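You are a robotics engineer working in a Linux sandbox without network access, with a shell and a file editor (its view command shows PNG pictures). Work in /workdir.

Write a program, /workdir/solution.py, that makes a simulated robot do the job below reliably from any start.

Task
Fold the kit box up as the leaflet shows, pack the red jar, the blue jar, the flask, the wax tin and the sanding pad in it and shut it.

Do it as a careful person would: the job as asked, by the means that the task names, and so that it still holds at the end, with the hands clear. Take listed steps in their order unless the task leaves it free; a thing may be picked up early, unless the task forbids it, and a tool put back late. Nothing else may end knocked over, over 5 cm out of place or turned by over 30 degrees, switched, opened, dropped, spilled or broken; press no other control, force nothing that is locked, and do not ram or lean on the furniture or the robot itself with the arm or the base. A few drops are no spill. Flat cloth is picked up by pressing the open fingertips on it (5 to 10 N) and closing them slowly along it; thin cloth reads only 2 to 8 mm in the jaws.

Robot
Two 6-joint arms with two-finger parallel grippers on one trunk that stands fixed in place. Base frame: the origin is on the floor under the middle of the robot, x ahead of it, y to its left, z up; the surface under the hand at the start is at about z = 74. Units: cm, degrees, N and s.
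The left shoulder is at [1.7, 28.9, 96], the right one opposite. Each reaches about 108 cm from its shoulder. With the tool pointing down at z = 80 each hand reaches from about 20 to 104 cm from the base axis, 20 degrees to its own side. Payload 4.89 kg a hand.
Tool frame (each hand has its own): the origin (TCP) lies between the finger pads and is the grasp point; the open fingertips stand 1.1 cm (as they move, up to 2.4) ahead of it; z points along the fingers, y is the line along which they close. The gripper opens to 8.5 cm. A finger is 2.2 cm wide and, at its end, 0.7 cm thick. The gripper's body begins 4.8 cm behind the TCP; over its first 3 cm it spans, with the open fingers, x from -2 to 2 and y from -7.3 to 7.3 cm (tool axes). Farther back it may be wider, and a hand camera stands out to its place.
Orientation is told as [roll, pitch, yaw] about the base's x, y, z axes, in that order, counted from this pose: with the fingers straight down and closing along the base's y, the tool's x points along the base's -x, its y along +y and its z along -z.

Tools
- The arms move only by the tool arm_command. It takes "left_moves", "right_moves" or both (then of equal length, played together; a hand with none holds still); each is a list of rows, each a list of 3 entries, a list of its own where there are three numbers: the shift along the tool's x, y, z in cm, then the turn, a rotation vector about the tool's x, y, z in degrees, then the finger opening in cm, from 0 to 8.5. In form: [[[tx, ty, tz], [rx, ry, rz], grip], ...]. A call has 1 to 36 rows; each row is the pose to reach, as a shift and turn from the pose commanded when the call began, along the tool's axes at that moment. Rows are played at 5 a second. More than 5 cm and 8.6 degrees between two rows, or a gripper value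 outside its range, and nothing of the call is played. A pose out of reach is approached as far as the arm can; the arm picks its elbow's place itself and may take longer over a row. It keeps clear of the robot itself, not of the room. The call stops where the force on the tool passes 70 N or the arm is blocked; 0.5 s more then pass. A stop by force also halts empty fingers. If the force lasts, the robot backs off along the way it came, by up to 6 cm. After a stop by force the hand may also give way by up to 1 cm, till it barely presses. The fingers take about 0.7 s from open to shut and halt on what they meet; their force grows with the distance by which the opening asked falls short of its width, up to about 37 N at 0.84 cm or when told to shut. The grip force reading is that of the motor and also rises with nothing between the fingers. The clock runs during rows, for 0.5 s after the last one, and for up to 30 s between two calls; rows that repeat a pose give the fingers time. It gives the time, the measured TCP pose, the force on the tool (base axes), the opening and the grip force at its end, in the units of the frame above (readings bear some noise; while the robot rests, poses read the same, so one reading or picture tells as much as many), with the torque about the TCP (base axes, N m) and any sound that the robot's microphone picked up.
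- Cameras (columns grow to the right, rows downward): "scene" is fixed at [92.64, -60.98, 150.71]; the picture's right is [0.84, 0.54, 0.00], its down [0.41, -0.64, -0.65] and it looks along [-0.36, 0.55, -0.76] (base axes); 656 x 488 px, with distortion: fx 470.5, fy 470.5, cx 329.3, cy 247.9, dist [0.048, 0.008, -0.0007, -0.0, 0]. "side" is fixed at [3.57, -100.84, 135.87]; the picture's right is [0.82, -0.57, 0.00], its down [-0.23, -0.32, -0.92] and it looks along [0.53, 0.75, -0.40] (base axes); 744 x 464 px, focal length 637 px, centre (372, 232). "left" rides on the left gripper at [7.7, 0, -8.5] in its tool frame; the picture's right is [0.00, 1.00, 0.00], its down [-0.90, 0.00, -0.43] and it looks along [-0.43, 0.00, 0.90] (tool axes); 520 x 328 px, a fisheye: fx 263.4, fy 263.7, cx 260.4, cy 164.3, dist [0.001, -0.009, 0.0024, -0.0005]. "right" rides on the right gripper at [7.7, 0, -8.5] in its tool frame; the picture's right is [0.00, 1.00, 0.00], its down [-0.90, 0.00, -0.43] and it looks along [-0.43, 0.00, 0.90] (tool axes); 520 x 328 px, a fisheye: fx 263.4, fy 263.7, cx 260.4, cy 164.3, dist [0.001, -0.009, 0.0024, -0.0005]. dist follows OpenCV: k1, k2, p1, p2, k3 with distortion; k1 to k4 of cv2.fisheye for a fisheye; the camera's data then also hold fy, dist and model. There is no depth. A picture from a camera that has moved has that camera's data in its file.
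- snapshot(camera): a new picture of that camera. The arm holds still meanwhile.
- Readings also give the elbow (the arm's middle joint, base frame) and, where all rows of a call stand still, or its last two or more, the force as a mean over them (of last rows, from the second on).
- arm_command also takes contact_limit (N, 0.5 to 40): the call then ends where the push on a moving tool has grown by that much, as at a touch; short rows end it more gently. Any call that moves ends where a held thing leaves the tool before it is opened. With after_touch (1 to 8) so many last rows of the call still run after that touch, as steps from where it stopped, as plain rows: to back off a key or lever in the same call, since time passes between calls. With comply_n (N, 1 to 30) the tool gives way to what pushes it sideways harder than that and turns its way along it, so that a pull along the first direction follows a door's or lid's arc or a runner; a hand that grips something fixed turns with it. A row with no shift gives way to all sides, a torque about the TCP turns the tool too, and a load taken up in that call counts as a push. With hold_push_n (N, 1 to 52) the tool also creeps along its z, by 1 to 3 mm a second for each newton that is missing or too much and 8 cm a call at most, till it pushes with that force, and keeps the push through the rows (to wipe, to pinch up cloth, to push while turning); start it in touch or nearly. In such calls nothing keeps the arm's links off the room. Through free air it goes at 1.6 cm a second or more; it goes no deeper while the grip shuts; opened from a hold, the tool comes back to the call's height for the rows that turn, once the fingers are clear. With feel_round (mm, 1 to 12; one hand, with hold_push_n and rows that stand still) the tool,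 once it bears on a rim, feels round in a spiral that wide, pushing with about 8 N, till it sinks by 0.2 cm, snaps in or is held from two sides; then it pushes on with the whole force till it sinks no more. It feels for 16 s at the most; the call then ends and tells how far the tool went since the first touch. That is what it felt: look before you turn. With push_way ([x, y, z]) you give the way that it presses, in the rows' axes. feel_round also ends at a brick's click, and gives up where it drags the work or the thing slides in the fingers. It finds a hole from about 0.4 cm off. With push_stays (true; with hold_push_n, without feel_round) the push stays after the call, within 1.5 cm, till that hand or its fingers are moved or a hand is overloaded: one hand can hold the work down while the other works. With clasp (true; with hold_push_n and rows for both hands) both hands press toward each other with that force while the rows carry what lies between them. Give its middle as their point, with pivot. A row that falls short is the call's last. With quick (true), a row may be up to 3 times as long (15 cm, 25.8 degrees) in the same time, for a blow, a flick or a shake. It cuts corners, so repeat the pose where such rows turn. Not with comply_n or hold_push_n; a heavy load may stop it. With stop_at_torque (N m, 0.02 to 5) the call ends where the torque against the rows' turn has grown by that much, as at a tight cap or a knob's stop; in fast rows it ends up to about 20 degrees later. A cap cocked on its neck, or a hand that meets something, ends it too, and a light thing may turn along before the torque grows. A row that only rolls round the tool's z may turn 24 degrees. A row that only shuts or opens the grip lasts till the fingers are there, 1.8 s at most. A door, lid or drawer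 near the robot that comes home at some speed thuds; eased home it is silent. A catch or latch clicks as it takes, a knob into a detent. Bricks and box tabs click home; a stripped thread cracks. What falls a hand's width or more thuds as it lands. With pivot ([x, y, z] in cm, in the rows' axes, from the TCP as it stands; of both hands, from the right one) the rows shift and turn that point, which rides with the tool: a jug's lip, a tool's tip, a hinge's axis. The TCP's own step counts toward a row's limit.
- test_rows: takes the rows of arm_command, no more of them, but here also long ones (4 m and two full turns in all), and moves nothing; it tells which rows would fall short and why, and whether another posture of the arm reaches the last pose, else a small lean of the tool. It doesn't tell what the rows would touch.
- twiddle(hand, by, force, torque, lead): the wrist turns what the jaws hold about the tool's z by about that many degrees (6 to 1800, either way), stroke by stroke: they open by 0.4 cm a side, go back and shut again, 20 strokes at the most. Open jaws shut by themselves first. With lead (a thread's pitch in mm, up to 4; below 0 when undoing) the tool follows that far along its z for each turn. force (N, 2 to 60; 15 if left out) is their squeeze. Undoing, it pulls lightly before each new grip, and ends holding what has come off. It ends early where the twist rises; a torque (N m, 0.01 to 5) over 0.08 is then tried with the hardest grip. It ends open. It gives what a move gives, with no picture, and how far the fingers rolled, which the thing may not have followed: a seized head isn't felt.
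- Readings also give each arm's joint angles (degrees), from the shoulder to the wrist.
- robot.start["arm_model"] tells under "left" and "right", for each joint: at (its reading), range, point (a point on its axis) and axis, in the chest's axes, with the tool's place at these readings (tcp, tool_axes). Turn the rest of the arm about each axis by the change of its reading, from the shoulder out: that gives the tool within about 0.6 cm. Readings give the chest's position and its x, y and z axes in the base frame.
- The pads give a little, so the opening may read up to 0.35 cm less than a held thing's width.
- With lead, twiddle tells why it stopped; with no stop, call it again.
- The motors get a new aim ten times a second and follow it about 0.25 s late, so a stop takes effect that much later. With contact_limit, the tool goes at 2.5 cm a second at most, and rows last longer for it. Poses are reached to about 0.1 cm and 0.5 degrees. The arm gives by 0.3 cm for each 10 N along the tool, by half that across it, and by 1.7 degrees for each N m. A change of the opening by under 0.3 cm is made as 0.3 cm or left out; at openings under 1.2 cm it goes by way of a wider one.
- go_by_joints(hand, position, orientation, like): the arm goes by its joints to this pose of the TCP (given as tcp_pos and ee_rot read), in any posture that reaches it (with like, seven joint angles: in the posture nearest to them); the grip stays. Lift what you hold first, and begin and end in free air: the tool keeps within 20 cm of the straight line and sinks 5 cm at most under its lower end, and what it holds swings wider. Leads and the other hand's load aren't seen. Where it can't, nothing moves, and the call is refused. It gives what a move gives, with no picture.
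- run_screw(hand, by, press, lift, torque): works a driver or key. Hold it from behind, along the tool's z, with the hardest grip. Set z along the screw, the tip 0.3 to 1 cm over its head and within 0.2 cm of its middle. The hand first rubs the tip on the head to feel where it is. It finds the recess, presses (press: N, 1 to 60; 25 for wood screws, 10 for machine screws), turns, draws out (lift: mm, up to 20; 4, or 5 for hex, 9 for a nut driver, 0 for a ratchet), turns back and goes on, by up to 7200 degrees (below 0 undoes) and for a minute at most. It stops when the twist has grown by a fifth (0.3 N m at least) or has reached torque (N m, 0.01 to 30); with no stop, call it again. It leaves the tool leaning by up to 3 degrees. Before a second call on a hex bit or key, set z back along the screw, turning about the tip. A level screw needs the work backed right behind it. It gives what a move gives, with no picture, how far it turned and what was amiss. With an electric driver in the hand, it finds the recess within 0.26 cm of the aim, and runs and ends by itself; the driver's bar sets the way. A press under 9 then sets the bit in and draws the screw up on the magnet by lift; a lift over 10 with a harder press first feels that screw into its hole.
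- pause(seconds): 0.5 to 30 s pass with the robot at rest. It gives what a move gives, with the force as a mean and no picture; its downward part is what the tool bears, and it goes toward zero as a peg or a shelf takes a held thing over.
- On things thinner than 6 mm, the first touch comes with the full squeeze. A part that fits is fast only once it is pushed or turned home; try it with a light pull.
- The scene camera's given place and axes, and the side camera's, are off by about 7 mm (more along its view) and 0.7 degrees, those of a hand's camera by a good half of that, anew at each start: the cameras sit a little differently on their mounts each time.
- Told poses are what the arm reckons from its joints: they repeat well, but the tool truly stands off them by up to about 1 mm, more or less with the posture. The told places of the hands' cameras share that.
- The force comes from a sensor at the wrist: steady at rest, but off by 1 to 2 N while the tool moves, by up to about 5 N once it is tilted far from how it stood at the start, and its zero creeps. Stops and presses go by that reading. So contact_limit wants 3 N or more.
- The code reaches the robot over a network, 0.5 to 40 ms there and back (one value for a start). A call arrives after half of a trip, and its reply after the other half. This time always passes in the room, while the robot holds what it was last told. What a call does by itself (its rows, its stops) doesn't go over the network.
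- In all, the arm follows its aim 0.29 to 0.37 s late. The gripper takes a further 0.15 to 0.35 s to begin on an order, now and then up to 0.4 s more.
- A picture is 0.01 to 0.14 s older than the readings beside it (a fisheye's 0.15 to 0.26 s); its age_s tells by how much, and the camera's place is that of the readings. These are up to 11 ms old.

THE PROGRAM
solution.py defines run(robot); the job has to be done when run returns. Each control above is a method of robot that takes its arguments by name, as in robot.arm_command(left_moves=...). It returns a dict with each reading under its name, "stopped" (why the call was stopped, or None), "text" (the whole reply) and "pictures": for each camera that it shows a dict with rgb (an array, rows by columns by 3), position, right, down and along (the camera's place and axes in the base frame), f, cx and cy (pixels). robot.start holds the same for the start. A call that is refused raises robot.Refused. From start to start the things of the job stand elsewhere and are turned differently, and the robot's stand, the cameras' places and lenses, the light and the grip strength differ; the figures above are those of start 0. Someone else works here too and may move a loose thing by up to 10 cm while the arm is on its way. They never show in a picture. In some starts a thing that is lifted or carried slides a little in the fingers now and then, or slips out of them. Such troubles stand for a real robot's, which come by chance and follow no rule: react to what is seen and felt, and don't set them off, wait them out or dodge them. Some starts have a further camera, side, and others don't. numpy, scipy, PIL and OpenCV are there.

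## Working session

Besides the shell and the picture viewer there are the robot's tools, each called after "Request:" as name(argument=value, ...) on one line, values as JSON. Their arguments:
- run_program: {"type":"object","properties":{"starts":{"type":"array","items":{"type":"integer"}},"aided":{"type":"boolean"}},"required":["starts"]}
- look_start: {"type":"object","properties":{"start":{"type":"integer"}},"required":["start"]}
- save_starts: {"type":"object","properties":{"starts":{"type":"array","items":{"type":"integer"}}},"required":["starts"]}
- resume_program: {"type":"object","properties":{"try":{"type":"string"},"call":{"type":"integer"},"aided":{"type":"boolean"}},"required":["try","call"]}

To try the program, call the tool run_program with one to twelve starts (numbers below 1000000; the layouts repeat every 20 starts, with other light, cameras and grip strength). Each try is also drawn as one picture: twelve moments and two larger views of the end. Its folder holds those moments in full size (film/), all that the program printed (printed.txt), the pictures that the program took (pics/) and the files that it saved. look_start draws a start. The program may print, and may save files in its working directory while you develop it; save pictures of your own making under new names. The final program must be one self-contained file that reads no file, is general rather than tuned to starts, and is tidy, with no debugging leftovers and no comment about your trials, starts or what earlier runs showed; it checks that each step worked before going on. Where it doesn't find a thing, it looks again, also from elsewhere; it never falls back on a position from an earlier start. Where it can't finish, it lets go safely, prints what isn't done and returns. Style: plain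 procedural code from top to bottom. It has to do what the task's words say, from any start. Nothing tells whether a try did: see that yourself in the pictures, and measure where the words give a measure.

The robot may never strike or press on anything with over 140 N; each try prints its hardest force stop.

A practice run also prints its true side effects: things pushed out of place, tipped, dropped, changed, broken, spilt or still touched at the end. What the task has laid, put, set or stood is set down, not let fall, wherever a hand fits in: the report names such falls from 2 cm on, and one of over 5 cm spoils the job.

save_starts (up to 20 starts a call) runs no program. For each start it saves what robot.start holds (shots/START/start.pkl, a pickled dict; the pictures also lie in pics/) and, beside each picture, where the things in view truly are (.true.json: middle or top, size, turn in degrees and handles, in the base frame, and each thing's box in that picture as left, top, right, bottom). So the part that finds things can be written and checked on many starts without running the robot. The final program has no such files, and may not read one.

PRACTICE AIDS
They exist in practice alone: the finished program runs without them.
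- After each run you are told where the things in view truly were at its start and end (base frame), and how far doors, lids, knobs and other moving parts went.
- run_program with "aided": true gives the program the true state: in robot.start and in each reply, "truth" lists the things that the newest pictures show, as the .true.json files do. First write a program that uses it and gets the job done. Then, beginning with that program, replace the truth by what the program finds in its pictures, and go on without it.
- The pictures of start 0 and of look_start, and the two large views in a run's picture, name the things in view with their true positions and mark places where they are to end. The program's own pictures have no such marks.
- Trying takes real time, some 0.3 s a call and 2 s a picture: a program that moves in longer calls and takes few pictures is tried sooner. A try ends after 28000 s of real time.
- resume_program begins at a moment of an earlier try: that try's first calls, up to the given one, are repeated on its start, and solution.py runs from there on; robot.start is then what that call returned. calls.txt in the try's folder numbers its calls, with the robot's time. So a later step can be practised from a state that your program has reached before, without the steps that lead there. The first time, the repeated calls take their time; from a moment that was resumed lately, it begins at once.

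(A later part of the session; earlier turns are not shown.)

```bash
cd /workdir; cat src/3_bench.py; cat src/4_handling.py
```

```text
# ---------------------------------------------------------------- the five things

def rounded(length, width, radius, middle=(0, 0)):
    angles = np.arange(0, 360, 15) + 7.5
    circle = np.c_[cos(angles), sin(angles)]
    return np.sign(circle) * [length / 2 - radius, width / 2 - radius] + radius * circle + middle


def prism(outline, low, high):
    return np.vstack([np.c_[outline, np.full(len(outline), z)] for z in (low, high)])


# name: length, width, corner radius, height, height of the fingertips in the grip, place in the box (x, y, yaw)
THINGS = {'red jar': (4.4, 4.4, 2.2, 3.0, 1.1, (-1.6, -4.0, 80)),
          'blue jar': (4.4, 4.4, 2.2, 3.0, 1.1, (5.1, 3.6, 36)),
          'flask': (7.3, 3.6, 0.7, 2.2, 0.6, (4.5, -2.4, -44)),
          'wax tin': (5.4, 5.4, 2.7, 2.0, 0.55, (-5.7, -0.3, -11)),
          'sanding pad': (6.6, 4.2, 0.1, 2.2, 0.6, (-1.1, 4.9, -3))}


def is_round(name):
    return THINGS[name][0] == THINGS[name][1]


def footprint(name):
    """Points round a thing's rim, in its own frame."""
    corners = rounded(*THINGS[name][:3])
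    return np.vstack([corners, (corners + np.roll(corners, 1, 0))[::6] / 2])


def beyond_thing(name, pose, points):
    """How far flat points lie outside a thing; below 0 inside it."""
    length, width, radius = THINGS[name][:3]
    over = np.abs(seen_from(points, pose)) - [length / 2 - radius, width / 2 - radius]
    return np.linalg.norm(np.maximum(over, 0), axis=-1) + np.minimum(over.max(-1), 0) - radius


def appearances(name, picture):
    """Ways to see a thing: a mask of its colour, the solids that have this colour, and the gap between them in cm."""
    warmth, green, grey = picture['warmth'], picture['green'], picture['grey']
    lid = [prism(rounded(4.4, 4.4, 2.2), 2.2, 3.0)]
    if name == 'red jar':
        return [((warmth > 0.21 + 0.8 * part) & (green < -0.44 * part), lid, 0) for part in (0.3, 0.5)]
    if name == 'blue jar':
        return [((warmth < limit) & (green < 0.11), lid, 0) for limit in (-0.2, -0.35)]
    if name == 'wax tin':
        label = [prism(rounded(4.8, 4.8, 2.4), 1.95, 2.0)]
        return [((warmth > 0.21 + 0.55 * part) & (green > 0.26 * part), label, 0) for part in (0.35, 0.55)]
    if name == 'sanding pad':
        dull = (warmth > -0.35) & (grey > 0.15) & (np.abs(green + 0.02) < 0.07)
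        block = [prism(rounded(6.6, 4.2, 0.1), 0, 2.2)]
        return [(dull & (warmth < limit) & (grey < top), block, 0) for limit, top in ((0.06, 0.85), (0.06, 0.55), (-0.06, 0.85))]
    teal = (warmth < -0.15) & (green > 0.07)
    cap = prism(rounded(1.6, 1.8, 0.1, (2.85, 0)), 0.45, 1.75)
    body = prism(rounded(5.7, 3.6, 0.7, (-0.8, 0)), 0.3, 2.1)
    stripe = prism(rounded(4.4, 0.55, 0.1, (-0.9, 1.03 * S['flip'][1])), 2.15, 2.2)
    return [(teal | (warmth < 0.13) & (grey > low), [body, cap], 0) for low in (0.5, 0.9)] + [(teal, [cap, stripe], 1.6)]


def match_blob(picture, blob, corner, solids, floor, yaws):
    """The pose that brings the solids' outline onto a blob (a mask from this corner on), and how well they overlap."""
    def drawn(pose):
        canvas = np.zeros(blob.shape, np.uint8)
        for solid in solids:
            pixels = project(picture, np.c_[placed(solid[:, :2], pose), solid[:, 2] + TABLE + floor]) - corner
            cv2.fillConvexPoly(canvas, cv2.convexHull(np.int32(pixels * 16)), 1, shift=4)
        return canvas > 0

    def middle(mask):
        return unproject(picture, np.argwhere(mask).mean(0)[::-1] + corner, floor + solids[0][:, 2].mean())[:2]

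    def best_of(yaws):
        results = []
        for yaw in yaws:
            pose = np.r_[centre, yaw]
            for _ in range(2):
                mask = drawn(pose)
                if mask.any():
                    pose[:2] += centre - middle(mask)
            mask = drawn(pose)
            results.append(((mask & blob).sum() / (mask | blob).sum(), pose))
        return max(results, key=lambda result: result[0])

    centre = middle(blob)
    size = drawn(np.r_[centre, 0]).sum()
    if not 0.4 * size < blob.sum() < 2 * size:
        return 0.0, None
    overlap, pose = best_of(yaws)
    return best_of(pose[2] + np.arange(-10, 11, 1.5)) if len(yaws) > 1 and overlap > 0.45 else (overlap, pose)


def over_tray(place):
    return (np.abs(seen_from(np.reshape(place[:2], (1, 2)), S['box'])[0]) < [9.65, 8.16]).all()


def sightings(name, picture):
    """Each place where a picture shows this thing, as (quality, pose)."""
    found, eye = [], camera_of(picture)[0]
    for mask, solids, gap in appearances(name, picture):
        mask = ndimage.binary_opening(mask, np.ones((2, 2)))
        joined = ndimage.binary_dilation(mask, iterations=int(gap * picture['f'] / (eye[2] - TABLE) / 2) + 1) if gap else mask
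        labels, _ = ndimage.label(joined)
        for label, (rows, columns) in enumerate(ndimage.find_objects(labels), 1):
            blob = ndimage.binary_fill_holes(((labels[rows, columns] == label) & mask[rows, columns]))
            if not 40 < blob.sum() < 20000 or picture['black'][rows, columns][blob].mean() > 0.25:
                continue
            place = unproject(picture, np.array([columns.start + columns.stop, rows.start + rows.stop]) / 2, 2)
            steep = (eye[2] - place[2]) / np.linalg.norm(eye - place)
            if steep < 0.5 or inboard(place[:2]) < 0 or abs(place[1]) > 72:
                continue
            margin = max(blob.shape) // 2
            overlap, pose = match_blob(picture, np.pad(blob, margin), np.array([columns.start, rows.start]) - margin, solids,
                                       2 * HALF * over_tray(place), [0] if is_round(name) else np.arange(0, 360, 15))
            if overlap > (0.55 if gap else 0.72) and (name != 'flask' or gap or has_cap(picture, pose)):
                found.append((overlap + 0.1 * steep - 0.002 * np.linalg.norm(eye - place), pose))
    return found


def has_cap(picture, pose):
    ends = project(picture, np.c_[placed(np.array([[2.9, 0], [-2.9, 0]]), pose), np.full(2, TABLE + 1.3)])
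    return (sample(picture['green'], ends) > 0.06).any()


def spot(name, pictures):
    """Takes the best sighting of a thing as its place. Tells whether there was one."""
    found = [sighting for picture in pictures for sighting in sightings(name, picture)]
    if found:
        S['things'][name] = max(found, key=lambda sighting: sighting[0])[1]
    return bool(found)


# ---------------------------------------------------------------- the bench

CELL = 0.5
MAP_CORNER = np.array([15.0, -85.0])
MAP = np.stack(np.meshgrid(np.arange(210), np.arange(340), indexing='ij'), -1) * CELL + MAP_CORNER


def cells(points):
    index = np.clip(np.rint((points[..., :2] - MAP_CORNER) / CELL).astype(int), 0, np.array(MAP.shape[:2]) - 1)
    return index[..., 0], index[..., 1]


def from_above(pictures, shows):
    """The map cells at which any of the pictures shows something, taking all to lie at the bench's level."""
    level = np.dstack([MAP, np.full(MAP.shape[:2], TABLE)])
    seen = np.zeros(MAP.shape[:2], bool)
    for picture in pictures:
        eye = camera_of(picture)[0]
        close = np.linalg.norm(MAP - eye[:2], axis=-1) < 1.6 * (eye[2] - TABLE)
        seen |= close & (sample(1.0 * shows(picture), project(picture, level)) > 0.5)
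    return seen


def inboard(points):
    """How far flat points lie behind the bench's front edge."""
    start, slope = S['edge']
    return points[..., 0] - start - slope * points[..., 1]


def find_edge(wood):
    solid = ndimage.binary_opening(wood, np.ones((6, 3)))
    columns = solid.any(0) & (np.abs(MAP[0, :, 1]) < 60)
    x, y = MAP[solid.argmax(0), 0, 0][columns], MAP[0, columns, 1]
    lines = [(start, slope) for start in np.arange(20, 70, 0.25) for slope in np.arange(-0.3, 0.31, 0.01)]
    return max(lines, key=lambda line: np.exp(-2 * (x - line[0] - line[1] * y) ** 2).sum())


def beyond_blank(points):
    """About how far flat points of the box frame lie outside the flat blank."""
    return np.min([beyond_piece(corners, points) for _, corners in PIECES], 0)


def blank_guesses(pictures, wood):
    """The likeliest poses of the flat blank: white all over, with wood round it."""
    white = from_above(pictures, lambda p: (np.abs(p['warmth']) < 0.1) & (np.abs(p['green']) < 0.05) & (p['grey'] > 0.8))
    image = np.where(wood, -1.0, 1.0 * white) * (inboard(MAP) > 0)
    patch = np.stack(np.meshgrid(np.arange(-38, 38.1, CELL), np.arange(-38, 38.1, CELL), indexing='ij'), -1)
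    outside = beyond_blank(patch).astype(np.float32)
    ring = (outside > 0.4) & (outside < 2.5)
    pattern = np.float32((outside < 0) / (outside < 0).sum() - ring / ring.sum())
    guesses = []
    for yaw in range(0, 360, 3):
        turned = ndimage.rotate(pattern, yaw, reshape=False, order=1)
        score = cv2.filter2D(np.float32(image), -1, turned, borderType=cv2.BORDER_CONSTANT)
        guesses.append((score.max(), np.r_[MAP[np.unravel_index(score.argmax(), score.shape)], wrap(yaw)]))
    chosen = []
    for _, pose in sorted(guesses, key=lambda guess: -guess[0]):
        if all(abs(wrap(pose[2] - other[2])) > 20 for other in chosen):
            chosen.append(pose)
    return chosen[:3]


def find_blank(pictures, calibrate=False):
    """Finds the bench's edge and the flat blank. Tells whether the blank's outline was seen well."""
    wood = from_above(pictures, lambda picture: picture['woody'])
    S['edge'] = S.get('edge') or find_edge(wood)
    fits, mounts = [], S['mount']
    for guess in blank_guesses(pictures, wood):
        S['box'], S['mount'] = guess, mounts
        fits.append((fit_box(pictures, calibrate=calibrate), S['box'], S['mount']))
    share, S['box'], S['mount'] = max(fits, key=lambda fit: fit[0])
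    return share > 0.45


def map_obstacles(pictures):
    """Whatever stands on the bench besides the blank and the five things: room to it, and a height for it."""
    free = from_above(pictures, lambda picture: picture['woody']) | (inboard(MAP) < 1.5)
    free |= beyond_blank(seen_from(MAP, S['box'])) < 0.6
    for name, pose in S['things'].items():
        free |= beyond_thing(name, pose, MAP) < 1.0
    labels, _ = ndimage.label(ndimage.binary_opening(free, np.ones((3, 3))))
    solid = ndimage.binary_opening(labels != labels[0, 0], np.ones((5, 5)))
    pale = solid & from_above(pictures, lambda p: (np.abs(p['warmth']) < 0.12) & (p['grey'] > 0.75))
    pale = ndimage.binary_opening(ndimage.binary_closing(pale, np.ones((5, 5))), np.ones((14, 14)))
    S['room'] = ndimage.distance_transform_edt(~solid) * CELL
    leaflets = solid & ndimage.binary_dilation(pale, iterations=12)
    depth = ndimage.maximum_filter1d(np.cumsum(leaflets, 0) * CELL, 21, axis=1)
    S['heights'] = np.where(leaflets, np.minimum(5 + 2.2 * depth, 34), 8.0 * solid)


# ---------------------------------------------------------------- getting about

def hand_points(gap):
    """Points over the fingers, the gripper's body, its camera and the wrist, in the tool frame."""
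    blocks = [((0, 0, -6.3), (1.9, 5.8 + 0.18 * gap, 1.7)), ((0, 0, -13.5), (3.7, 3.7, 5.5)), ((0, 0, -24.5), (5, 5, 5.5)),
              ((7.65, 0, -9.35), (1.65, 2.2, 1.9)), ((-4.1, 0, -9.7), (1.1, 2, 2.3))]
    for side in (-1, 1):
        blocks += [((0, side * (gap / 2 + 0.6), tip_length(gap) - 1.9), (1.1, 0.6, 1.9)),
                   ((0, side * (gap / 2 + 1.6), tip_length(gap) - 5.4), (1.4, 1.5, 1.2))]
    lattice = np.array(np.meshgrid([-1, 0, 1], [-1, -0.5, 0, 0.5, 1], [-1, 1])).reshape(3, -1).T
    return np.vstack([np.add(middle, lattice * half) for middle, half in blocks])


def height_map(without=None):
    heights = S['heights'].copy()
    for name, pose in S['things'].items():
        if name != without:
            heights[beyond_thing(name, pose, MAP) < 0.2] = THINGS[name][3] + 0.3
    frames = panel_frames(S['box'], S['fold'])
    card = np.vstack([on_panels(frames, SPREAD), on_panels(frames, EDGES)])
    np.maximum.at(heights, cells(card), card[:, 2] - TABLE)
    return heights


def widened(heights, cm):
    size = 2 * int(cm / CELL) + 1
    return cv2.dilate(heights, cv2.getStructuringElement(cv2.MORPH_ELLIPSE, (size, size)))


def travel(hand, goal):
    """Goes to a pose by the lowest route that clears everything. Tells whether a held thing was lost on the way."""
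    start, held = S[hand], S['held'].get(hand)
    points = hand_points(max(start[2], goal[2]))
    if held:
        points = np.vstack([points, held['points']])
    heights = widened(height_map(held and held['name']), 1.5)
    shares = np.linspace(0, 1, 41)
    poses = [between(hand, start, goal, share) for share in shares]
    bodies = np.array([points @ axes.T for _, axes, _ in poses])
    a, b = start[0][:2], goal[0][:2]
    best = None
    for corners in [[a, b]] + [[a, (x, a[1]), (x, b[1]), b] for x in range(36, 84, 3)]:
        way = np.r_[0, np.cumsum(np.linalg.norm(np.diff(corners, axis=0), axis=1) + 1e-6)]
        track = np.stack([np.interp(shares * way[-1], way, part) for part in np.transpose(corners)], 1)
        needed = (TABLE + 1.5 + heights[cells(bodies[..., :2] + track[:, None])] - bodies[..., 2]).max(1)
        levels = (needed - 0.7 * way[-1] * np.abs(shares - shares[:, None])).max(1)
        levels = np.maximum(ndimage.maximum_filter1d(levels, 3), [place[2] for place, _, _ in poses])
        cost = levels.max() + 0.1 * way[-1] + (2 * max(0, 5 - inboard(track).min()) if held else 0)
        if best is None or cost < best[0]:
            best = cost, np.c_[track, levels], way[-1]
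    _, route, length = best
    stride = int(np.clip(160 / max(length, 1), 1, 5))
    path = [(place, axes, gap) for place, (_, axes, gap) in zip(route, poses)]
    return move({hand: path[:-1:stride] + [path[-1], goal]})


def stand_by(hand):
    pose = at([52, 42 * SIDE[hand], TABLE + 30], posture(0), OPEN)
    if np.linalg.norm(S[hand][0] - pose[0]) > 3:
        travel(hand, pose)


# ---------------------------------------------------------------- looking round

def survey_poses(number):
    """Fingertip place (x, y to the hand's own side), yaw and lean toward the middle for the views from high up."""
    x, y, yaw, lean = ((62, 21, 0, 0), (68, 36, -90, 8), (74, 44, 0, 0), (50, 30, 0, 0), (78, 24, -90, 0))[number]
    return {hand: at([x, y * side, TABLE + 38], posture(yaw * side, lean, -Y * side), OPEN) for hand, side in SIDE.items()}


def survey_view(number):
    move({hand: shifted(S[hand], Z * max(0, TABLE + 38 - tip_of(hand)[2])) for hand in HANDS})
    move(survey_poses(number))
    return photograph(*HANDS)


def search_for(names):
    """Looks over the bench from one place after another till these things have been seen."""
    missing = list(names)
    for number in (1, 0, 2, 3, 4):
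        pictures = survey_view(number)
        missing = [name for name in missing if not spot(name, pictures)]
        if not missing:
            return
    raise Trouble('cannot find the ' + ', the '.join(missing))


def mirror():
    S['flip'] = np.array([1.0, -1.0, 1.0])
    x, y, yaw = S['box']
    S['box'] = np.array([x, -y, wrap(180 - yaw)])
    S['edge'] = S['edge'][0], -S['edge'][1]
    take_poses()


def overview(hand, y):
    """A pose from which a hand's camera sees the box from above."""
    return at_box([0.5, y, 24], posture(0), OPEN)


def survey():
    """Finds the blank, the five things and the obstacles, and learns how the hands' cameras sit."""
    pictures = survey_view(0)
    for number in range(1, 5):
        pictures += survey_view(number)
        if find_blank(pictures, calibrate=True):
            break
    else:
        raise Trouble('cannot find the flat box')
    if abs(wrap(S['box'][2])) > 90:
        mirror()
    missing = [name for name in THINGS if not spot(name, pictures)]
    if missing:
        search_for(missing)
    map_obstacles(pictures)
    for hand, y in ((LID_HAND, 22), (FRONT_HAND, -8)):
        travel(hand, at_box([2, y, 14], posture(0), OPEN))
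    close = photograph(*HANDS)
    before = S['box'], S['fold'], S['mount']
    if fit_box(close) > 0.45 and np.linalg.norm(S['box'][:2] - before[0][:2]) < 0.8:
        S['box'] = before[0]
        fit_box(pictures + close, (4, 3, 2), calibrate=True)
    else:
        find_blank_again()


def find_blank_again():
    for number in range(5):
        pictures = survey_view(number)
        for name in THINGS:
            spot(name, pictures)
        if find_blank(pictures):
            return
    raise Trouble('cannot find the flat box')


# ---------------------------------------------------------------- picking and placing

def crowding(pose, maps):
    """How much of the hand comes near anything, with the nearest counting most."""
    points = hand_points(pose[2]) @ pose[1].T + pose[0]
    return sum(weight * min(6, (heights[cells(points)] > points[:, 2] - TABLE).sum()) for weight, heights in maps)


def crowding_maps(without):
    heights = height_map(without)
    return [(weight, widened(heights, cm)) for weight, cm in ((4, 0), (1.5, 0.5), (0.6, 1), (0.25, 2))]


def best_grip(name, hand):
    """The pose of the open hand round a thing, and by how much it leans."""
    x, y, yaw = S['things'][name]
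    width, tips = THINGS[name][1], THINGS[name][4]
    centre = np.array([x, y, TABLE + tips + 0.7 + 2 * HALF * over_tray([x, y])])
    maps, now = crowding_maps(name), lean_and_yaw(hand, S[hand][1])[1]
    choices = []
    for heading in wrap(np.arange(0, 360, 15) if is_round(name) else yaw + np.array([0, 180])):
        for lean in (0, 12, -12, 24, -24):
            axes = posture(heading) @ turn(Y, lean)
            pose = at(centre + 0.7 * axes[:, 2] + Z * 1.1 * abs(sin(lean)), axes, width + 1.8)
            cost = (crowding(pose, maps) + 0.4 * abs(lean) + 0.01 * abs(heading) + 0.004 * abs(heading - now)
                    + 0.5 * max(0, abs(heading + 40 * SIDE[hand]) - 160) + 15 * max(0, stretch(hand, wrist_of(pose) + 4 * Z) - REACH))
            choices.append((cost, pose, lean, heading))
    return min(choices, key=lambda choice: choice[0])[1:]


def holds(hand, name):
    return reading(hand, 'finger_gap') > THINGS[name][1] - 1.0 and reading(hand, 'finger_force') > 6


def take_hold(name, hand):
    """One try at gripping a thing and lifting it a little."""
    before = S['things'][name]
    travel(hand, with_gap(shifted(best_grip(name, hand)[0], 10 * Z), OPEN))
    if not spot(name, photograph(hand)):
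        lift(hand, 22)
        if not spot(name, photograph(hand)):
            search_for([name])
        return False
    if np.linalg.norm(S['things'][name][:2] - before[:2]) > 3:
        return False
    pose, lean, heading = best_grip(name, hand)
    move({hand: shifted(pose, 8 * Z)})
    lower(hand, pose, 4.0)
    move({hand: [with_gap(pose, THINGS[name][1] - 0.6)] * 3})
    if holds(hand, name):
        place, floor = np.r_[S['things'][name][:2], heading], TABLE + 2 * HALF * over_tray(S['things'][name])
        rim = np.c_[placed(footprint(name), place), np.full(len(footprint(name)), floor)]
        S['held'][hand] = dict(name=name, lean=lean, place=place, floor=floor, grip=S[hand], points=(rim - S[hand][0]) @ S[hand][1])
        if not move({hand: shifted(S[hand], 2 * Z)}, cm=1.0) and holds(hand, name):
            return True
    open_and_rise(hand, name, 1.8)
    return False


def open_and_rise(hand, name, play_cm):
    S['held'].pop(hand, None)
    move({hand: [with_gap(S[hand], THINGS[name][1] + play_cm)] * 3})
    move({hand: shifted(S[hand], 3 * Z)}, cm=1.5)
    lift(hand, 11)


def holding_at(hand, place, floor):
    """The hand's pose that has the held thing standing at a place; of the two ways round, the handier."""
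    held, maps, choices = S['held'][hand], crowding_maps(S['held'][hand]['name']), []
    for heading in wrap(place[2] + np.array([0, 180])):
        spin = turn(Z, heading - held['place'][2])
        tcp = spin @ (held['grip'][0] - [*held['place'][:2], held['floor']]) + [*place[:2], TABLE + floor]
        pose = tcp, spin @ held['grip'][1], held['grip'][2]
        cost = (crowding(pose, maps[:1]) + 0.02 * abs(heading) + 0.5 * max(0, abs(heading + 40 * SIDE[hand]) - 160)
                + 15 * max(0, stretch(hand, wrist_of(pose)) - REACH))
        choices.append((cost, pose))
    return min(choices, key=lambda choice: choice[0])[1]


def set_down(hand, place, floor, hover, slack):
    """Carries the held thing to a place and lowers it till it stands. Tells whether it was let go there."""
    name = S['held'][hand]['name']
    pose = holding_at(hand, place, floor)
    if not travel(hand, shifted(pose, hover * Z)) and holds(hand, name):
        if not move({hand: shifted(pose, 1.0 * Z)}, cm=0.5, contact_limit=5):
            move({hand: shifted(pose, -0.25 * Z)}, cm=0.2, contact_limit=4)
        if holds(hand, name):
            if measured(hand)[0][2] - pose[0][2] > slack:
                move({hand: shifted(pose, hover * Z)})
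                return False
            open_and_rise(hand, name, 0.7)
            S['things'][name] = np.array(place, float)
            return True
    S['held'].pop(hand)
    S['things'][name] = np.r_[tip_of(hand)[:2], 0]
    move({hand: with_gap(shifted(S[hand], 4 * Z), OPEN)})
    print(f'The {name} slipped out of the fingers.')
    return False


def pick(name):
    """Gives the hand that has picked the thing up."""
    for _ in range(6):
        hand = LID_HAND if S['things'][name][1] > 0 else FRONT_HAND
        stand_by(HANDS[1 - HANDS.index(hand)])
        try:
            if take_hold(name, hand):
                return hand
        except Trouble as trouble:
            print(f'Taking the {name}: {trouble}.')
            let_go()
    raise Trouble(f'cannot pick up the {name}')


def parking_place(name, hand, goal):
    """A free spot near a thing's place that is out of the way of the box, now and at its goal."""
    spots = MAP[::2, ::2].reshape(-1, 2)
    here = S['held'][hand]['place']
    cost = 0.1 * np.linalg.norm(spots - here[:2], axis=1) + np.maximum(0, 11 - S['room'][cells(spots)])
    cost += 3 * np.maximum(0, 7 - inboard(spots)) + 3 * np.maximum(0, stretch(hand, np.c_[spots, np.full(len(spots), 104)]) - 84)
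    cost += 3 * np.maximum(0, 5 - spots[:, 1] * SIDE[hand])
    near = np.argsort(cost)[:2500]
    spots, cost = spots[near], cost[near]
    for share in np.linspace(0, 1, 5):
        cost += 2 * np.maximum(0, 8.5 - beyond_blank(seen_from(spots, S['box'] + share * (goal - S['box']))))
    cost += 3 * np.maximum(0, 6.5 - beyond_work(seen_from(spots, goal)))
    for other, pose in S['things'].items():
        if other != name:
            cost += 2 * np.maximum(0, 7.5 - beyond_thing(other, pose, spots))
    return np.r_[spots[cost.argmin()], 0]


def move_aside(name, goal):
    hand = pick(name)
    for _ in range(3):
        place = parking_place(name, hand, goal)
        if set_down(hand, place, 0, 3.0, 1.6) or hand not in S['held']:
            return
        S['room'][np.linalg.norm(MAP - place[:2], axis=-1) < 6] = 0
    raise Trouble(f'there is no free spot for the {name}')


# ---------------------------------------------------------------- making room for the work

FINGER_ZONES = [np.add(strip(y0, half, y1, half), [x, 0]) for x, half, y0, y1 in (
    (16.6, 1.7, 1.9, 5.1), (-16.6, 1.7, 1.9, 5.1), (15.2, 1.8, 22.4, 25.6), (-15.2, 1.8, 22.4, 25.6),
    (0, 2.3, -29.5, -19), (0, 2.2, 33, 37.3))]
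ON_THE_BENCH = np.array([(-16.4, 3.5), (-15.1, 24), (0, 35), (0, -22), (-12, -10), (-9, 29)])
FARTHEST_WRISTS = {LID_HAND: np.array([(16.4, 3.5), (15.1, 24)]), FRONT_HAND: np.array([(13.5, -9.3), (13.3, -3.5), (0, 9)])}


def beyond_work(points):
    return np.min([beyond_blank(points)] + [beyond_piece(zone, points) for zone in FINGER_ZONES], 0)


def things_in_the_way(goals):
    """For each thing, which of these goals for the blank it would hinder."""
    hindered = {}
    for name, pose in S['things'].items():
        rim = placed(footprint(name)[::3], pose)
        least = min(1.3, beyond_blank(seen_from(rim, S['box'])).min() - 0.3)
        hindered[name] = np.min([beyond_piece(zone, seen_from(rim, goals)).min(1) for zone in FINGER_ZONES], 0) < 0.7
        for share in (0.25, 0.5, 0.75, 1):
            hindered[name] |= beyond_blank(seen_from(rim, S['box'] + share * (goals - S['box']))).min(1) < least
    return hindered


def plan_work_place():
    """Where the blank is best folded, and the things that must leave for that."""
    grid = np.meshgrid(np.arange(40, 86, 0.5), np.arange(-22, 17, 1.0), np.arange(-24, 25, 3.0))
    goals = np.vstack([S['box'], np.reshape(grid, (3, -1)).T])
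    spare = np.where(np.arange(len(goals)) > 0, 0.8, 0)
    outline = np.vstack([corners for _, corners in PIECES])
    cost = 25 * np.maximum(0, 0.7 + spare - S['room'][cells(placed(np.vstack([outline, *FINGER_ZONES]), goals))].min(1))
    cost += 12 * np.maximum(0, 0.3 + spare - inboard(placed(ON_THE_BENCH, goals)).min(1))
    for hand, wrists in FARTHEST_WRISTS.items():
        flat = placed(wrists, goals)
        cost += 6 * np.maximum(0, stretch(hand, np.dstack([flat, np.full(flat.shape[:2], 100)])).max(1) + spare - REACH)
    change = np.abs(goals - S['box'])
    cost += 6 * spare + 0.12 * np.hypot(change[:, 0], change[:, 1]) + 0.08 * change[:, 2]
    cost += 0.08 * np.abs(goals[:, 2]) + np.maximum(0, np.abs(goals[:, 2]) - 18) + 0.5 * np.maximum(0, np.abs(goals[:, 1] + 4) - 14)
    near = np.argsort(cost)[:1500]
    goals, cost = goals[near], cost[near]
    least = min(1.2, S['room'][cells(placed(outline, S['box']))].min())
    for share in (0.25, 0.5, 0.75):
        cost += 15 * np.maximum(0, least - S['room'][cells(placed(outline, S['box'] + share * (goals - S['box'])))].min(1))
    hindered = things_in_the_way(goals)
    best = np.argmin(cost + 4 * sum(hindered.values()))
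    return goals[best], [name for name in THINGS if hindered[name][best]]


def drag_blank(goal):
    """Slides the blank over the bench with a finger pressed on each end of it."""
    start = S['box']
    spots = {LID_HAND: np.array([(0, 24), (5, 22), (6, 18), (6, 15)]), FRONT_HAND: np.array([(0, -4), (6, -5)])}
    spots = {hand: options[np.argmax(np.minimum(inboard(placed(options, start)), 3))] for hand, options in spots.items()}

    def pose(hand, box, height):
        return at(in_room([*spots[hand], height], box), posture(box[2]))

    for hand in HANDS:
        travel(hand, pose(hand, start, 6))
    if move({hand: pose(hand, start, 0.8) for hand in HANDS}, cm=1.0, contact_limit=12):
        raise Trouble('something lies on the blank')
    longest = max(np.linalg.norm(pose(hand, goal, 0)[0] - pose(hand, start, 0)[0]) for hand in HANDS)
    steps = int(np.clip(longest / 0.6, 4, 24))
    shares = np.r_[np.zeros(9), np.linspace(0, 1 + 0.4 / max(longest, 1), steps + 1)[1:], [1 + 0.4 / max(longest, 1)] * 2]
    move({hand: [pose(hand, start + share * (goal - start), 0.8) for share in shares] for hand in HANDS}, hold_push_n=15)
    move({hand: shifted(S[hand], 4 * Z) for hand in HANDS}, cm=1.5)
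    S['box'] = goal
    move({LID_HAND: overview(LID_HAND, 22), FRONT_HAND: overview(FRONT_HAND, -8)})
    pictures = photograph(*HANDS)
    for name in THINGS:
        spot(name, pictures)
    if not find_blank(pictures):
        find_blank_again()


def make_room():
    """Moves things aside and slides the blank till there is room for the fingers all round it."""
    for _ in range(10):
        goal, hindering = plan_work_place()
        if hindering:
            move_aside(hindering[0], goal)
        elif np.abs(goal - S['box']).max() > 0.3:
            drag_blank(goal)
        else:
            return
    raise Trouble('there is no room to fold the box')
```

```bash
cd /workdir; cat dev/a_core.py dev/b_fold.py dev/dbg.py; cat mk.sh
```

```text
import cv2
import numpy as np
from scipy.spatial.transform import Rotation

DOWN = np.diag([-1.0, 1.0, -1.0])
X, Y, Z = np.eye(3)
S = {}


class Trouble(Exception):
    pass


def turn(axis, degrees):
    return Rotation.from_rotvec(np.radians(degrees) * np.asarray(axis, float)).as_matrix()


def unit(v):
    return np.asarray(v, float) / np.linalg.norm(v)


def sin(a):
    return np.sin(np.radians(a))


def cos(a):
    return np.cos(np.radians(a))


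def real(hand):
    return hand if S['flip'][1] > 0 else {'left': 'right', 'right': 'left'}[hand]


def reading(hand, name):
    return S['reply'][real(hand) + '_' + name]


def force(hand):
    return np.array(reading(hand, 'ft_force')) * S['flip']


def measured(hand):
    R = Rotation.from_euler('xyz', reading(hand, 'ee_rot'), degrees=True).as_matrix() @ DOWN
    return np.array(reading(hand, 'tcp_pos')) * S['flip'], R * np.outer(S['flip'], S['flip'])


def split(hand, R):
    axis = np.cross(Z, -R[:, 2])
    lean = np.arctan2(np.linalg.norm(axis), -R[2, 2])
    swing = axis / max(np.linalg.norm(axis), 1e-9) * lean
    flat = Rotation.from_rotvec(-swing).as_matrix() @ R @ DOWN
    low = -140 if hand == 'right' else -220
    return swing, (np.degrees(np.arctan2(flat[1, 0], flat[0, 0])) - low) % 360 + low


def between(hand, a, b, t):
    (sa, ya), (sb, yb) = split(hand, a[1]), split(hand, b[1])
    R = Rotation.from_rotvec(sa + (sb - sa) * t).as_matrix() @ turn(Z, ya + (yb - ya) * t) @ DOWN
    return a[0] + (b[0] - a[0]) * t, R, a[2] + (b[2] - a[2]) * t


def row_count(hand, a, b, cm, deg):
    (sa, ya), (sb, yb) = split(hand, a[1]), split(hand, b[1])
    return max(np.linalg.norm(b[0] - a[0]) / cm, (np.degrees(np.linalg.norm(sb - sa)) + abs(yb - ya)) / deg)


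def move(paths, cm=4.5, deg=8.3, push=None, **options):
    paths = {h: (w if isinstance(w, list) else [w]) for h, w in paths.items()}
    at = {h: S[h] for h in paths}
    rows = {h: [] for h in paths}
    for i in range(max(len(w) for w in paths.values())):
        goal = {h: w[min(i, len(w) - 1)] for h, w in paths.items()}
        n = max(1, int(np.ceil(max(row_count(h, at[h], goal[h], cm, deg) for h in paths) - 1e-6)))
        for h in paths:
            rows[h] += [between(h, at[h], goal[h], (j + 1) / n) for j in range(n)]
        at = goal
    check_rows(rows)
    flip = S['flip']
    for first in range(0, len(rows[h]), 36):
        call = dict(options)
        for h in paths:
            p, R, _ = S[h]
            call[real(h) + '_moves'] = [
                [(R.T @ (q - p) * flip).tolist(),
                 (np.degrees(Rotation.from_matrix(R.T @ Q).as_rotvec()) * flip * flip[1]).tolist(),
                 float(np.clip(g, 0, 8.5))] for q, Q, g in rows[h][first:first + 36]]
            if push is not None:
                call['push_way'] = (R.T @ push * flip).tolist()
        S['reply'] = S['robot'].arm_command(**call)
        stopped = S['reply']['stopped']
        for h in paths:
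            S[h] = rows[h][first:first + 36][-1]
            p, R = measured(h)
            astray = np.linalg.norm(p - S[h][0]) > 0.13 or np.linalg.norm(R - S[h][1]) > 0.025
            free = np.linalg.norm(force(h)) < 3
            if stopped or 'hold_push_n' in options or (free and astray):
                S[h] = p - (0 if free else 0.03) * force(h), R, S[h][2]
        log_move(paths, rows)
        if stopped:
            break
    return stopped


def tip_length(gap):
    return float(np.interp(gap, [0, 2, 3, 4, 5, 6, 7, 8.5], [2.4, 2.38, 2.32, 2.22, 2.07, 1.87, 1.62, 1.1]))


def tip(point, R, gap=0.0):
    return np.asarray(point, float) - R[:, 2] * tip_length(gap), R, gap


def tip_of(hand):
    p, R = measured(hand)
    return p + R[:, 2] * tip_length(reading(hand, 'finger_gap'))


def shifted(pose, by):
    return pose[0] + by, pose[1], pose[2]


def posture(yaw, lean=0.0, toward=Y):
    return turn(np.cross(Z, toward), lean) @ turn(Z, yaw) @ DOWN


def box_axes():
    return turn(Z, S['box'][2])


def in_room(point):
    return np.array([S['box'][0], S['box'][1], S['table']]) + np.asarray(point, float) @ box_axes().T


def in_box(point):
    return (np.asarray(point, float) - in_room([0, 0, 0])) @ box_axes()


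def at_box(point, R, gap=0.0):
    return tip(in_room(point), box_axes() @ R, gap)


def rest(seconds):
    S['reply'] = S['robot'].pause(seconds=seconds)


def begin(robot, flip=1.0):
    S.update(robot=robot, reply=robot.start, flip=np.array([1.0, flip, 1.0]), table=74.0)
    for hand in ('left', 'right'):
        S[hand] = (*measured(hand), float(np.clip(reading(hand, 'finger_gap'), 0, 8.5)))


HALF = 0.15


def lower(hand, pose, height=6.0):
    """Go above a pose, then down to it, feeling for anything in the way."""
    move({hand: shifted(pose, Z * height)})
    if move({hand: pose}, cm=1.0, contact_limit=12):
        move({hand: shifted(pose, Z * height)})
        return False
    return True


def hold(hand, point, R, newtons=45):
    if not lower(hand, at_box(np.add(point, [0, 0, 1.3]), R), 7.0):
        raise Trouble('the way down to the card is blocked')
    move({hand: [S[hand]] * 7}, hold_push_n=newtons, push=-Z, push_stays=True)
    if force(hand)[2] < 0.5 * newtons:
        raise Trouble('the box could not be held down')


def raise_hand(hand, height=10):
    move({hand: shifted(S[hand], Z * max(0.0, S['table'] + height - tip_of(hand)[2]))})


def edge_point(length, angle, preload=0.0, overlap=1.25):
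    out, up = np.array([cos(angle), sin(angle)]), np.array([sin(angle), -cos(angle)])
    if angle > 90:
        return (length - overlap) * out + HALF * up + [0, HALF]
    inward = np.interp(angle, [20, 50, 80], [preload, 0.7 * preload, 0])
    below = np.interp(angle, [0, 50, 85], [0.1, 0.1, overlap])
    return length * out + HALF * up + [-inward, HALF - below]


def catch_edge(hand, pose, way, length, newtons):
    """Set the finger on the table beside a flat panel and push on its edge; gives the edge's reach and the preload."""
    if not lower(hand, pose(length + 0.9, 0.6), 2.5):
        raise Trouble('no room')
    move({hand: pose(length + 0.8, -0.1)}, cm=0.5)
    zero = force(hand) @ way
    reach = length - newtons / 23
    for attempt in range(5):
        move({hand: pose(reach, -0.1)}, cm=0.5)
        push = zero - force(hand) @ way
        state(f'  catch {reach:.2f} push {push:.1f} {force(hand)}')
        if push > 0.8 * newtons:
            return reach + push / 23, push / 23
        reach -= (newtons - push) / 20
    raise Trouble('the edge of a panel was not felt')


def pad_poses(hinge, out, yaw, gap, lean=6):
    R = posture(yaw, lean, out)
    outward = R[:, 1] * np.sign(R[:, 1] @ out)
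    return lambda reach, height: at_box(hinge + out * reach + Z * height - outward * gap / 2, R, gap)


def fold_flat(hand, hinge, out, length, yaw, final, newtons=15, seconds=5, gap=5.0, curl=0.0, overlap=1.25, back=None):
    pose = pad_poses(hinge, out, yaw, gap)
    move({hand: pose(length + 0.9, 9)})
    edge, preload = catch_edge(hand, pose, box_axes() @ -out, length, newtons)
    pose = pad_poses(hinge + out * (edge - length), out, yaw, gap)
    arc = np.linspace(0, final, int(final * length / 30) + 1)[1:]
    arc = [pose(*edge_point(length - curl * min(a / 25, 1), a, preload, overlap)) for a in arc]
    move({hand: arc})
    rest(seconds)
    state(f'over {final} F {force(hand)}')
    back = [pose(*edge_point(length, a, 0, overlap) + [0.3, 0.2]) for a in np.linspace(final, back or 0.52 * final, 8)[1:]]
    move({hand: back + [shifted(back[-1], Z * 4)]})
    state('  set')


def finger_reach(direction, R):
    d = np.abs(direction @ R)
    return max(1.1 * d[0] + 0.7 * d[1], 0.7 * d[0] + 1.2 * d[1])


def fold_ear(hand, sx, sy, R, final):
    hinge = np.array([9.7 * sx, 7.82 * sy, 2.0])
    out, inward = Y * sy, -X * sx

    def pose(angle, lift=0.0):
        face = out * sin(angle) - inward * cos(angle)
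        along = out * cos(angle) + inward * sin(angle)
        return at_box(hinge + along * 3.9 + face * (HALF + finger_reach(face, R)) + Z * lift, R)

    move({hand: pose(-50, 7)})
    if not lower(hand, pose(-50), 4.5):
        raise Trouble('ear')
    move({hand: [pose(a) for a in np.linspace(-35, final, 17)]})
    rest(4)
    state(f'ear {sx} {sy} over {final} F {force(hand)}')
    move({hand: [pose(a) for a in np.linspace(final, 65, 6)[1:]] + [pose(65, 7)]})
    state('  set')


def tap_side(hand, sx, R):
    def pose(x, z):
        return at_box([sx * (x + finger_reach(X, R)), -3.5, z], R)

    move({hand: pose(12.2, 9)})
    lower(hand, pose(12.2, 3.5), 3)
    move({hand: [pose(9.4, 3.5)] * 8 + [pose(12.2, 3.5), pose(12.2, 9)]}, cm=1.0)
    state(f'tap {sx}')


def front_up(hand):
    hinge = np.array([0, -8.16, 0])
    pose = pad_poses(hinge, -Y, 0, 5.0)
    move({hand: pose(12.2, 9)})
    edge, preload = catch_edge(hand, pose, box_axes() @ Y, 11.35, 11)
    pose = pad_poses(hinge - Y * (edge - 11.35), -Y, 0, 5.0)
    path = []
    for wall, top, inner in ((1, 3, 3), (2, 7, 7), (3, 14, 13), (3, 26, 13), (3, 38, 12)):
        bend = 5.52 * np.array([cos(wall), sin(wall)]) + 0.67 * np.array([cos(wall + top), sin(wall + top)])
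        path.append(pose(*bend + edge_point(5.15, wall + top + inner, preload)))
    move({hand: path}, cm=0.5)
    rest(2)
    state(f'top broken F {force(hand)}')
    move({hand: [pose(10.3, 3.2), pose(12.5, 2.5)]}, cm=0.7)
    state('  set')
    pose = pad_poses(hinge, -Y, 0, 6.5, 40)
    move({hand: [pose(13, 2.0), pose(12.6, 0.62)]}, cm=1.0)
    state(f'spatula F {force(hand)}')
    move({hand: pose(7.2, 0.62)}, cm=0.7)
    state(f'under F {force(hand)}')
    for part in (np.linspace(10, 45, 8), np.linspace(50, 92, 8)):
        move({hand: [pose(*np.interp(a, [5, 25, 55, 92], [7.0, 6.2, 5.2, 4.8]) * np.array([cos(a), sin(a)]) + HALF) for a in part]})
        state(f'lift F {force(hand)}')
    rest(3)
    move({hand: [pose(3.5, 3.4), pose(9, 3.4), pose(14, 6)]}, cm=1.0)
    state('  set')


def roll_point(wall, angle, along):
    """Where a finger meets the inner wall, with the front wall and the roll at these angles."""
    top = min(angle, 90)
    bend = np.array([0, 0.67 * sin(top), 5.52 + 0.67 * cos(top)])
    point = bend + along * np.array([0, sin(angle), cos(angle)]) + HALF * np.array([0, -cos(angle), sin(angle)])
    return turn(X, 90 - wall) @ point + [0, -8.16, HALF]


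def roll_pose(wall, angle, along=3.0):
    lean = np.interp(angle, [70, 90, 180], [40, 25, 0])
    R = posture(0, lean, -Y)
    gap = (roll_point(90, max(angle, 70), along)[1] + 8.31) / cos(lean)
    return at_box(roll_point(wall, angle, along) - R[:, 1] * gap / 2, R, gap)


def roll_front(hand):
    move({hand: shifted(roll_pose(40, 10), box_axes() @ -Y * 4)})
    for wall, a in ((50, 20), (55, 45), (65, 65), (78, 70), (90, 70)):
        move({hand: roll_pose(wall, a)}, cm=0.6)
        state(f'fork {wall} {a} F {force(hand)}')
    shot('scene')
    for a in (80, 90, 105, 120, 135, 150, 165, 180):
        move({hand: roll_pose(90, a)}, cm=0.3, deg=2)
        state(f'roll {a} F {force("right")} gap {reading("right", "finger_gap")} {reading("right", "finger_force")}')
        if np.linalg.norm(force(hand)) > 40: raise Trouble('jam')
    shot('scene')
    move({'right': (*S['right'][:2], 0.0)})
    state(f'squeeze F {force("right")} gap {reading("right", "finger_gap")} {reading("right", "finger_force")}')
    move({'right': (*S['right'][:2], 4.0)})
    state(f'open F {force("right")}')
    shot('scene')


import pickle
np.set_printoptions(precision=2, suppress=True, linewidth=200)
ANG = {}
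VERB = [0]
def short(n): return n.replace('kit box ', '').replace('left ', 'L').replace('right ', 'R').replace('front ear', 'fe').replace('back ear', 'be').replace('lid wing', 'w').replace(' wall', '').replace('wall ', '').replace('lid flap', 'flap')
def things(): return {short(t['name']): t for t in S['reply'].get('truth', [])}
def log_move(paths, rows):
    for n, t in things().items():
        if 'now' in t: ANG[n] = t['now']
    for h in paths:
        err = measured(h)[0]-rows[h][-1][0]
        if VERB[0] or S['reply']['stopped'] or (np.linalg.norm(err) > 0.4 and np.linalg.norm(force(h)) < 3):
            print(f"   t{S['reply']['time']:.0f} {h[0]} tip", in_box(tip_of(h)) if 'box' in S else tip_of(h), 'err', err, 'F', force(h), 'g', reading(h, 'finger_gap'), (S['reply']['stopped'] or '')[:70])
    for l in S['reply']['text'].split('\n'):
        if not l.startswith(('left', 'right', 'chest', 'time', 'stopped', 'stops so')): print('   >', l[:200])
def state(tag=''):
    log_move({}, {})
    T = things(); b = T.get('kit box')
    print(f"t{S['reply']['time']:.0f}", tag, b and (b['centre'], b['yaw'], b['tilt']), ' '.join(f"{n}={t['now']:.0f}" for n, t in sorted(T.items()) if 'now' in t and abs(t['now']) > 1.5))
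def true_box():
    T = things(); b = T['kit box']; f = S['flip']
    c = np.array(b['centre'])*f
    yaw = b['yaw'] if f[1] > 0 else 180-b['yaw']
    ax = [t['axis'] for n, t in T.items() if n in ('back', 'lid', 'flap')]+[-np.array(t['axis']) for n, t in T.items() if n in ('front', 'top', 'inner')]
    if ax:
        a = np.mean(ax, 0); y = np.degrees(np.arctan2(a[1], a[0])); y = y if f[1] > 0 else 180-y
        y = yaw+(y-yaw+180) % 360-180
        yaw = np.clip(y, yaw-0.5, yaw+0.5)
    return np.array([c[0], c[1], (yaw+180) % 360-180])
def shot(cam, name=None):
    r = S['robot'].snapshot(camera=cam)
    if name: pickle.dump((r['pictures'][cam], r.get('truth')), open(name+'.pkl', 'wb'))
def _boxes(gap):
    g = gap/2; L = tip_length(gap); out = []
    for s in (-1, 1):
        out += [((0, s*(g+0.45), L-1.9), (1.1, 0.5, 1.9)), ((0, s*(0.7*g+2.3), -3), (1.4, 1.5, 1.2))]
    out += [((0, 0, -6.3), (1.9, 5.8+0.35*g, 1.7)), ((0, 0, -13.5), (3.3, 3.3, 5.5)), ((7.65, 0, -9.35), (1.65, 2.2, 1.9)), ((-4.1, 0, -9.7), (1.1, 2, 2.3)), ((0, 0, -24.5), (4.5, 4.5, 5.5))]
    return np.array([o[0] for o in out], float), np.array([o[1] for o in out], float)
_G = np.array([[i, j, k] for i in (-1, -.5, 0, .5, 1) for j in (-1, -.5, 0, .5, 1) for k in (-1, -.5, 0, .5, 1) if max(abs(i), abs(j), abs(k)) == 1])
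def hand_gap(a, b):
    best = 99
    if np.linalg.norm(a[0]-b[0]) > 45: return best
    for u, v in ((a, b), (b, a)):
        c, h = _boxes(u[2]); P = (c[:, None]+h[:, None]*_G).reshape(-1, 3)@u[1].T+u[0]
        c, h = _boxes(v[2]); Q = (P-v[0])@v[1]
        d = np.abs(Q[:, None]-c)-h
        best = min(best, (np.linalg.norm(np.maximum(d, 0), axis=2)+np.minimum(d.max(2), 0)).min())
    return best
def check_rows(rows):
    n = len(next(iter(rows.values())))
    still = {h: (*measured(h), S[h][2]) for h in ('left', 'right')}
    d = [hand_gap(*[rows[h][i] if h in rows else still[h] for h in ('left', 'right')]) for i in range(0, n)]
    if min(d) < 1.0: print(f"   !! hands {min(d):.1f} apart at t{S['reply']['time']:.0f} row {np.argmin(d)}/{n}")
    if min(d) < -0.8: raise Trouble('hands would collide')
def expect(name, lo, hi=999):
    if not lo <= ANG[name] <= hi: raise Trouble(f'{name} is {ANG[name]}')
#!/bin/bash
cd /workdir; cat dev/a_core.py dev/dbg.py dev/b_fold.py "$@" > solution.py; python3 -m py_compile solution.py
```

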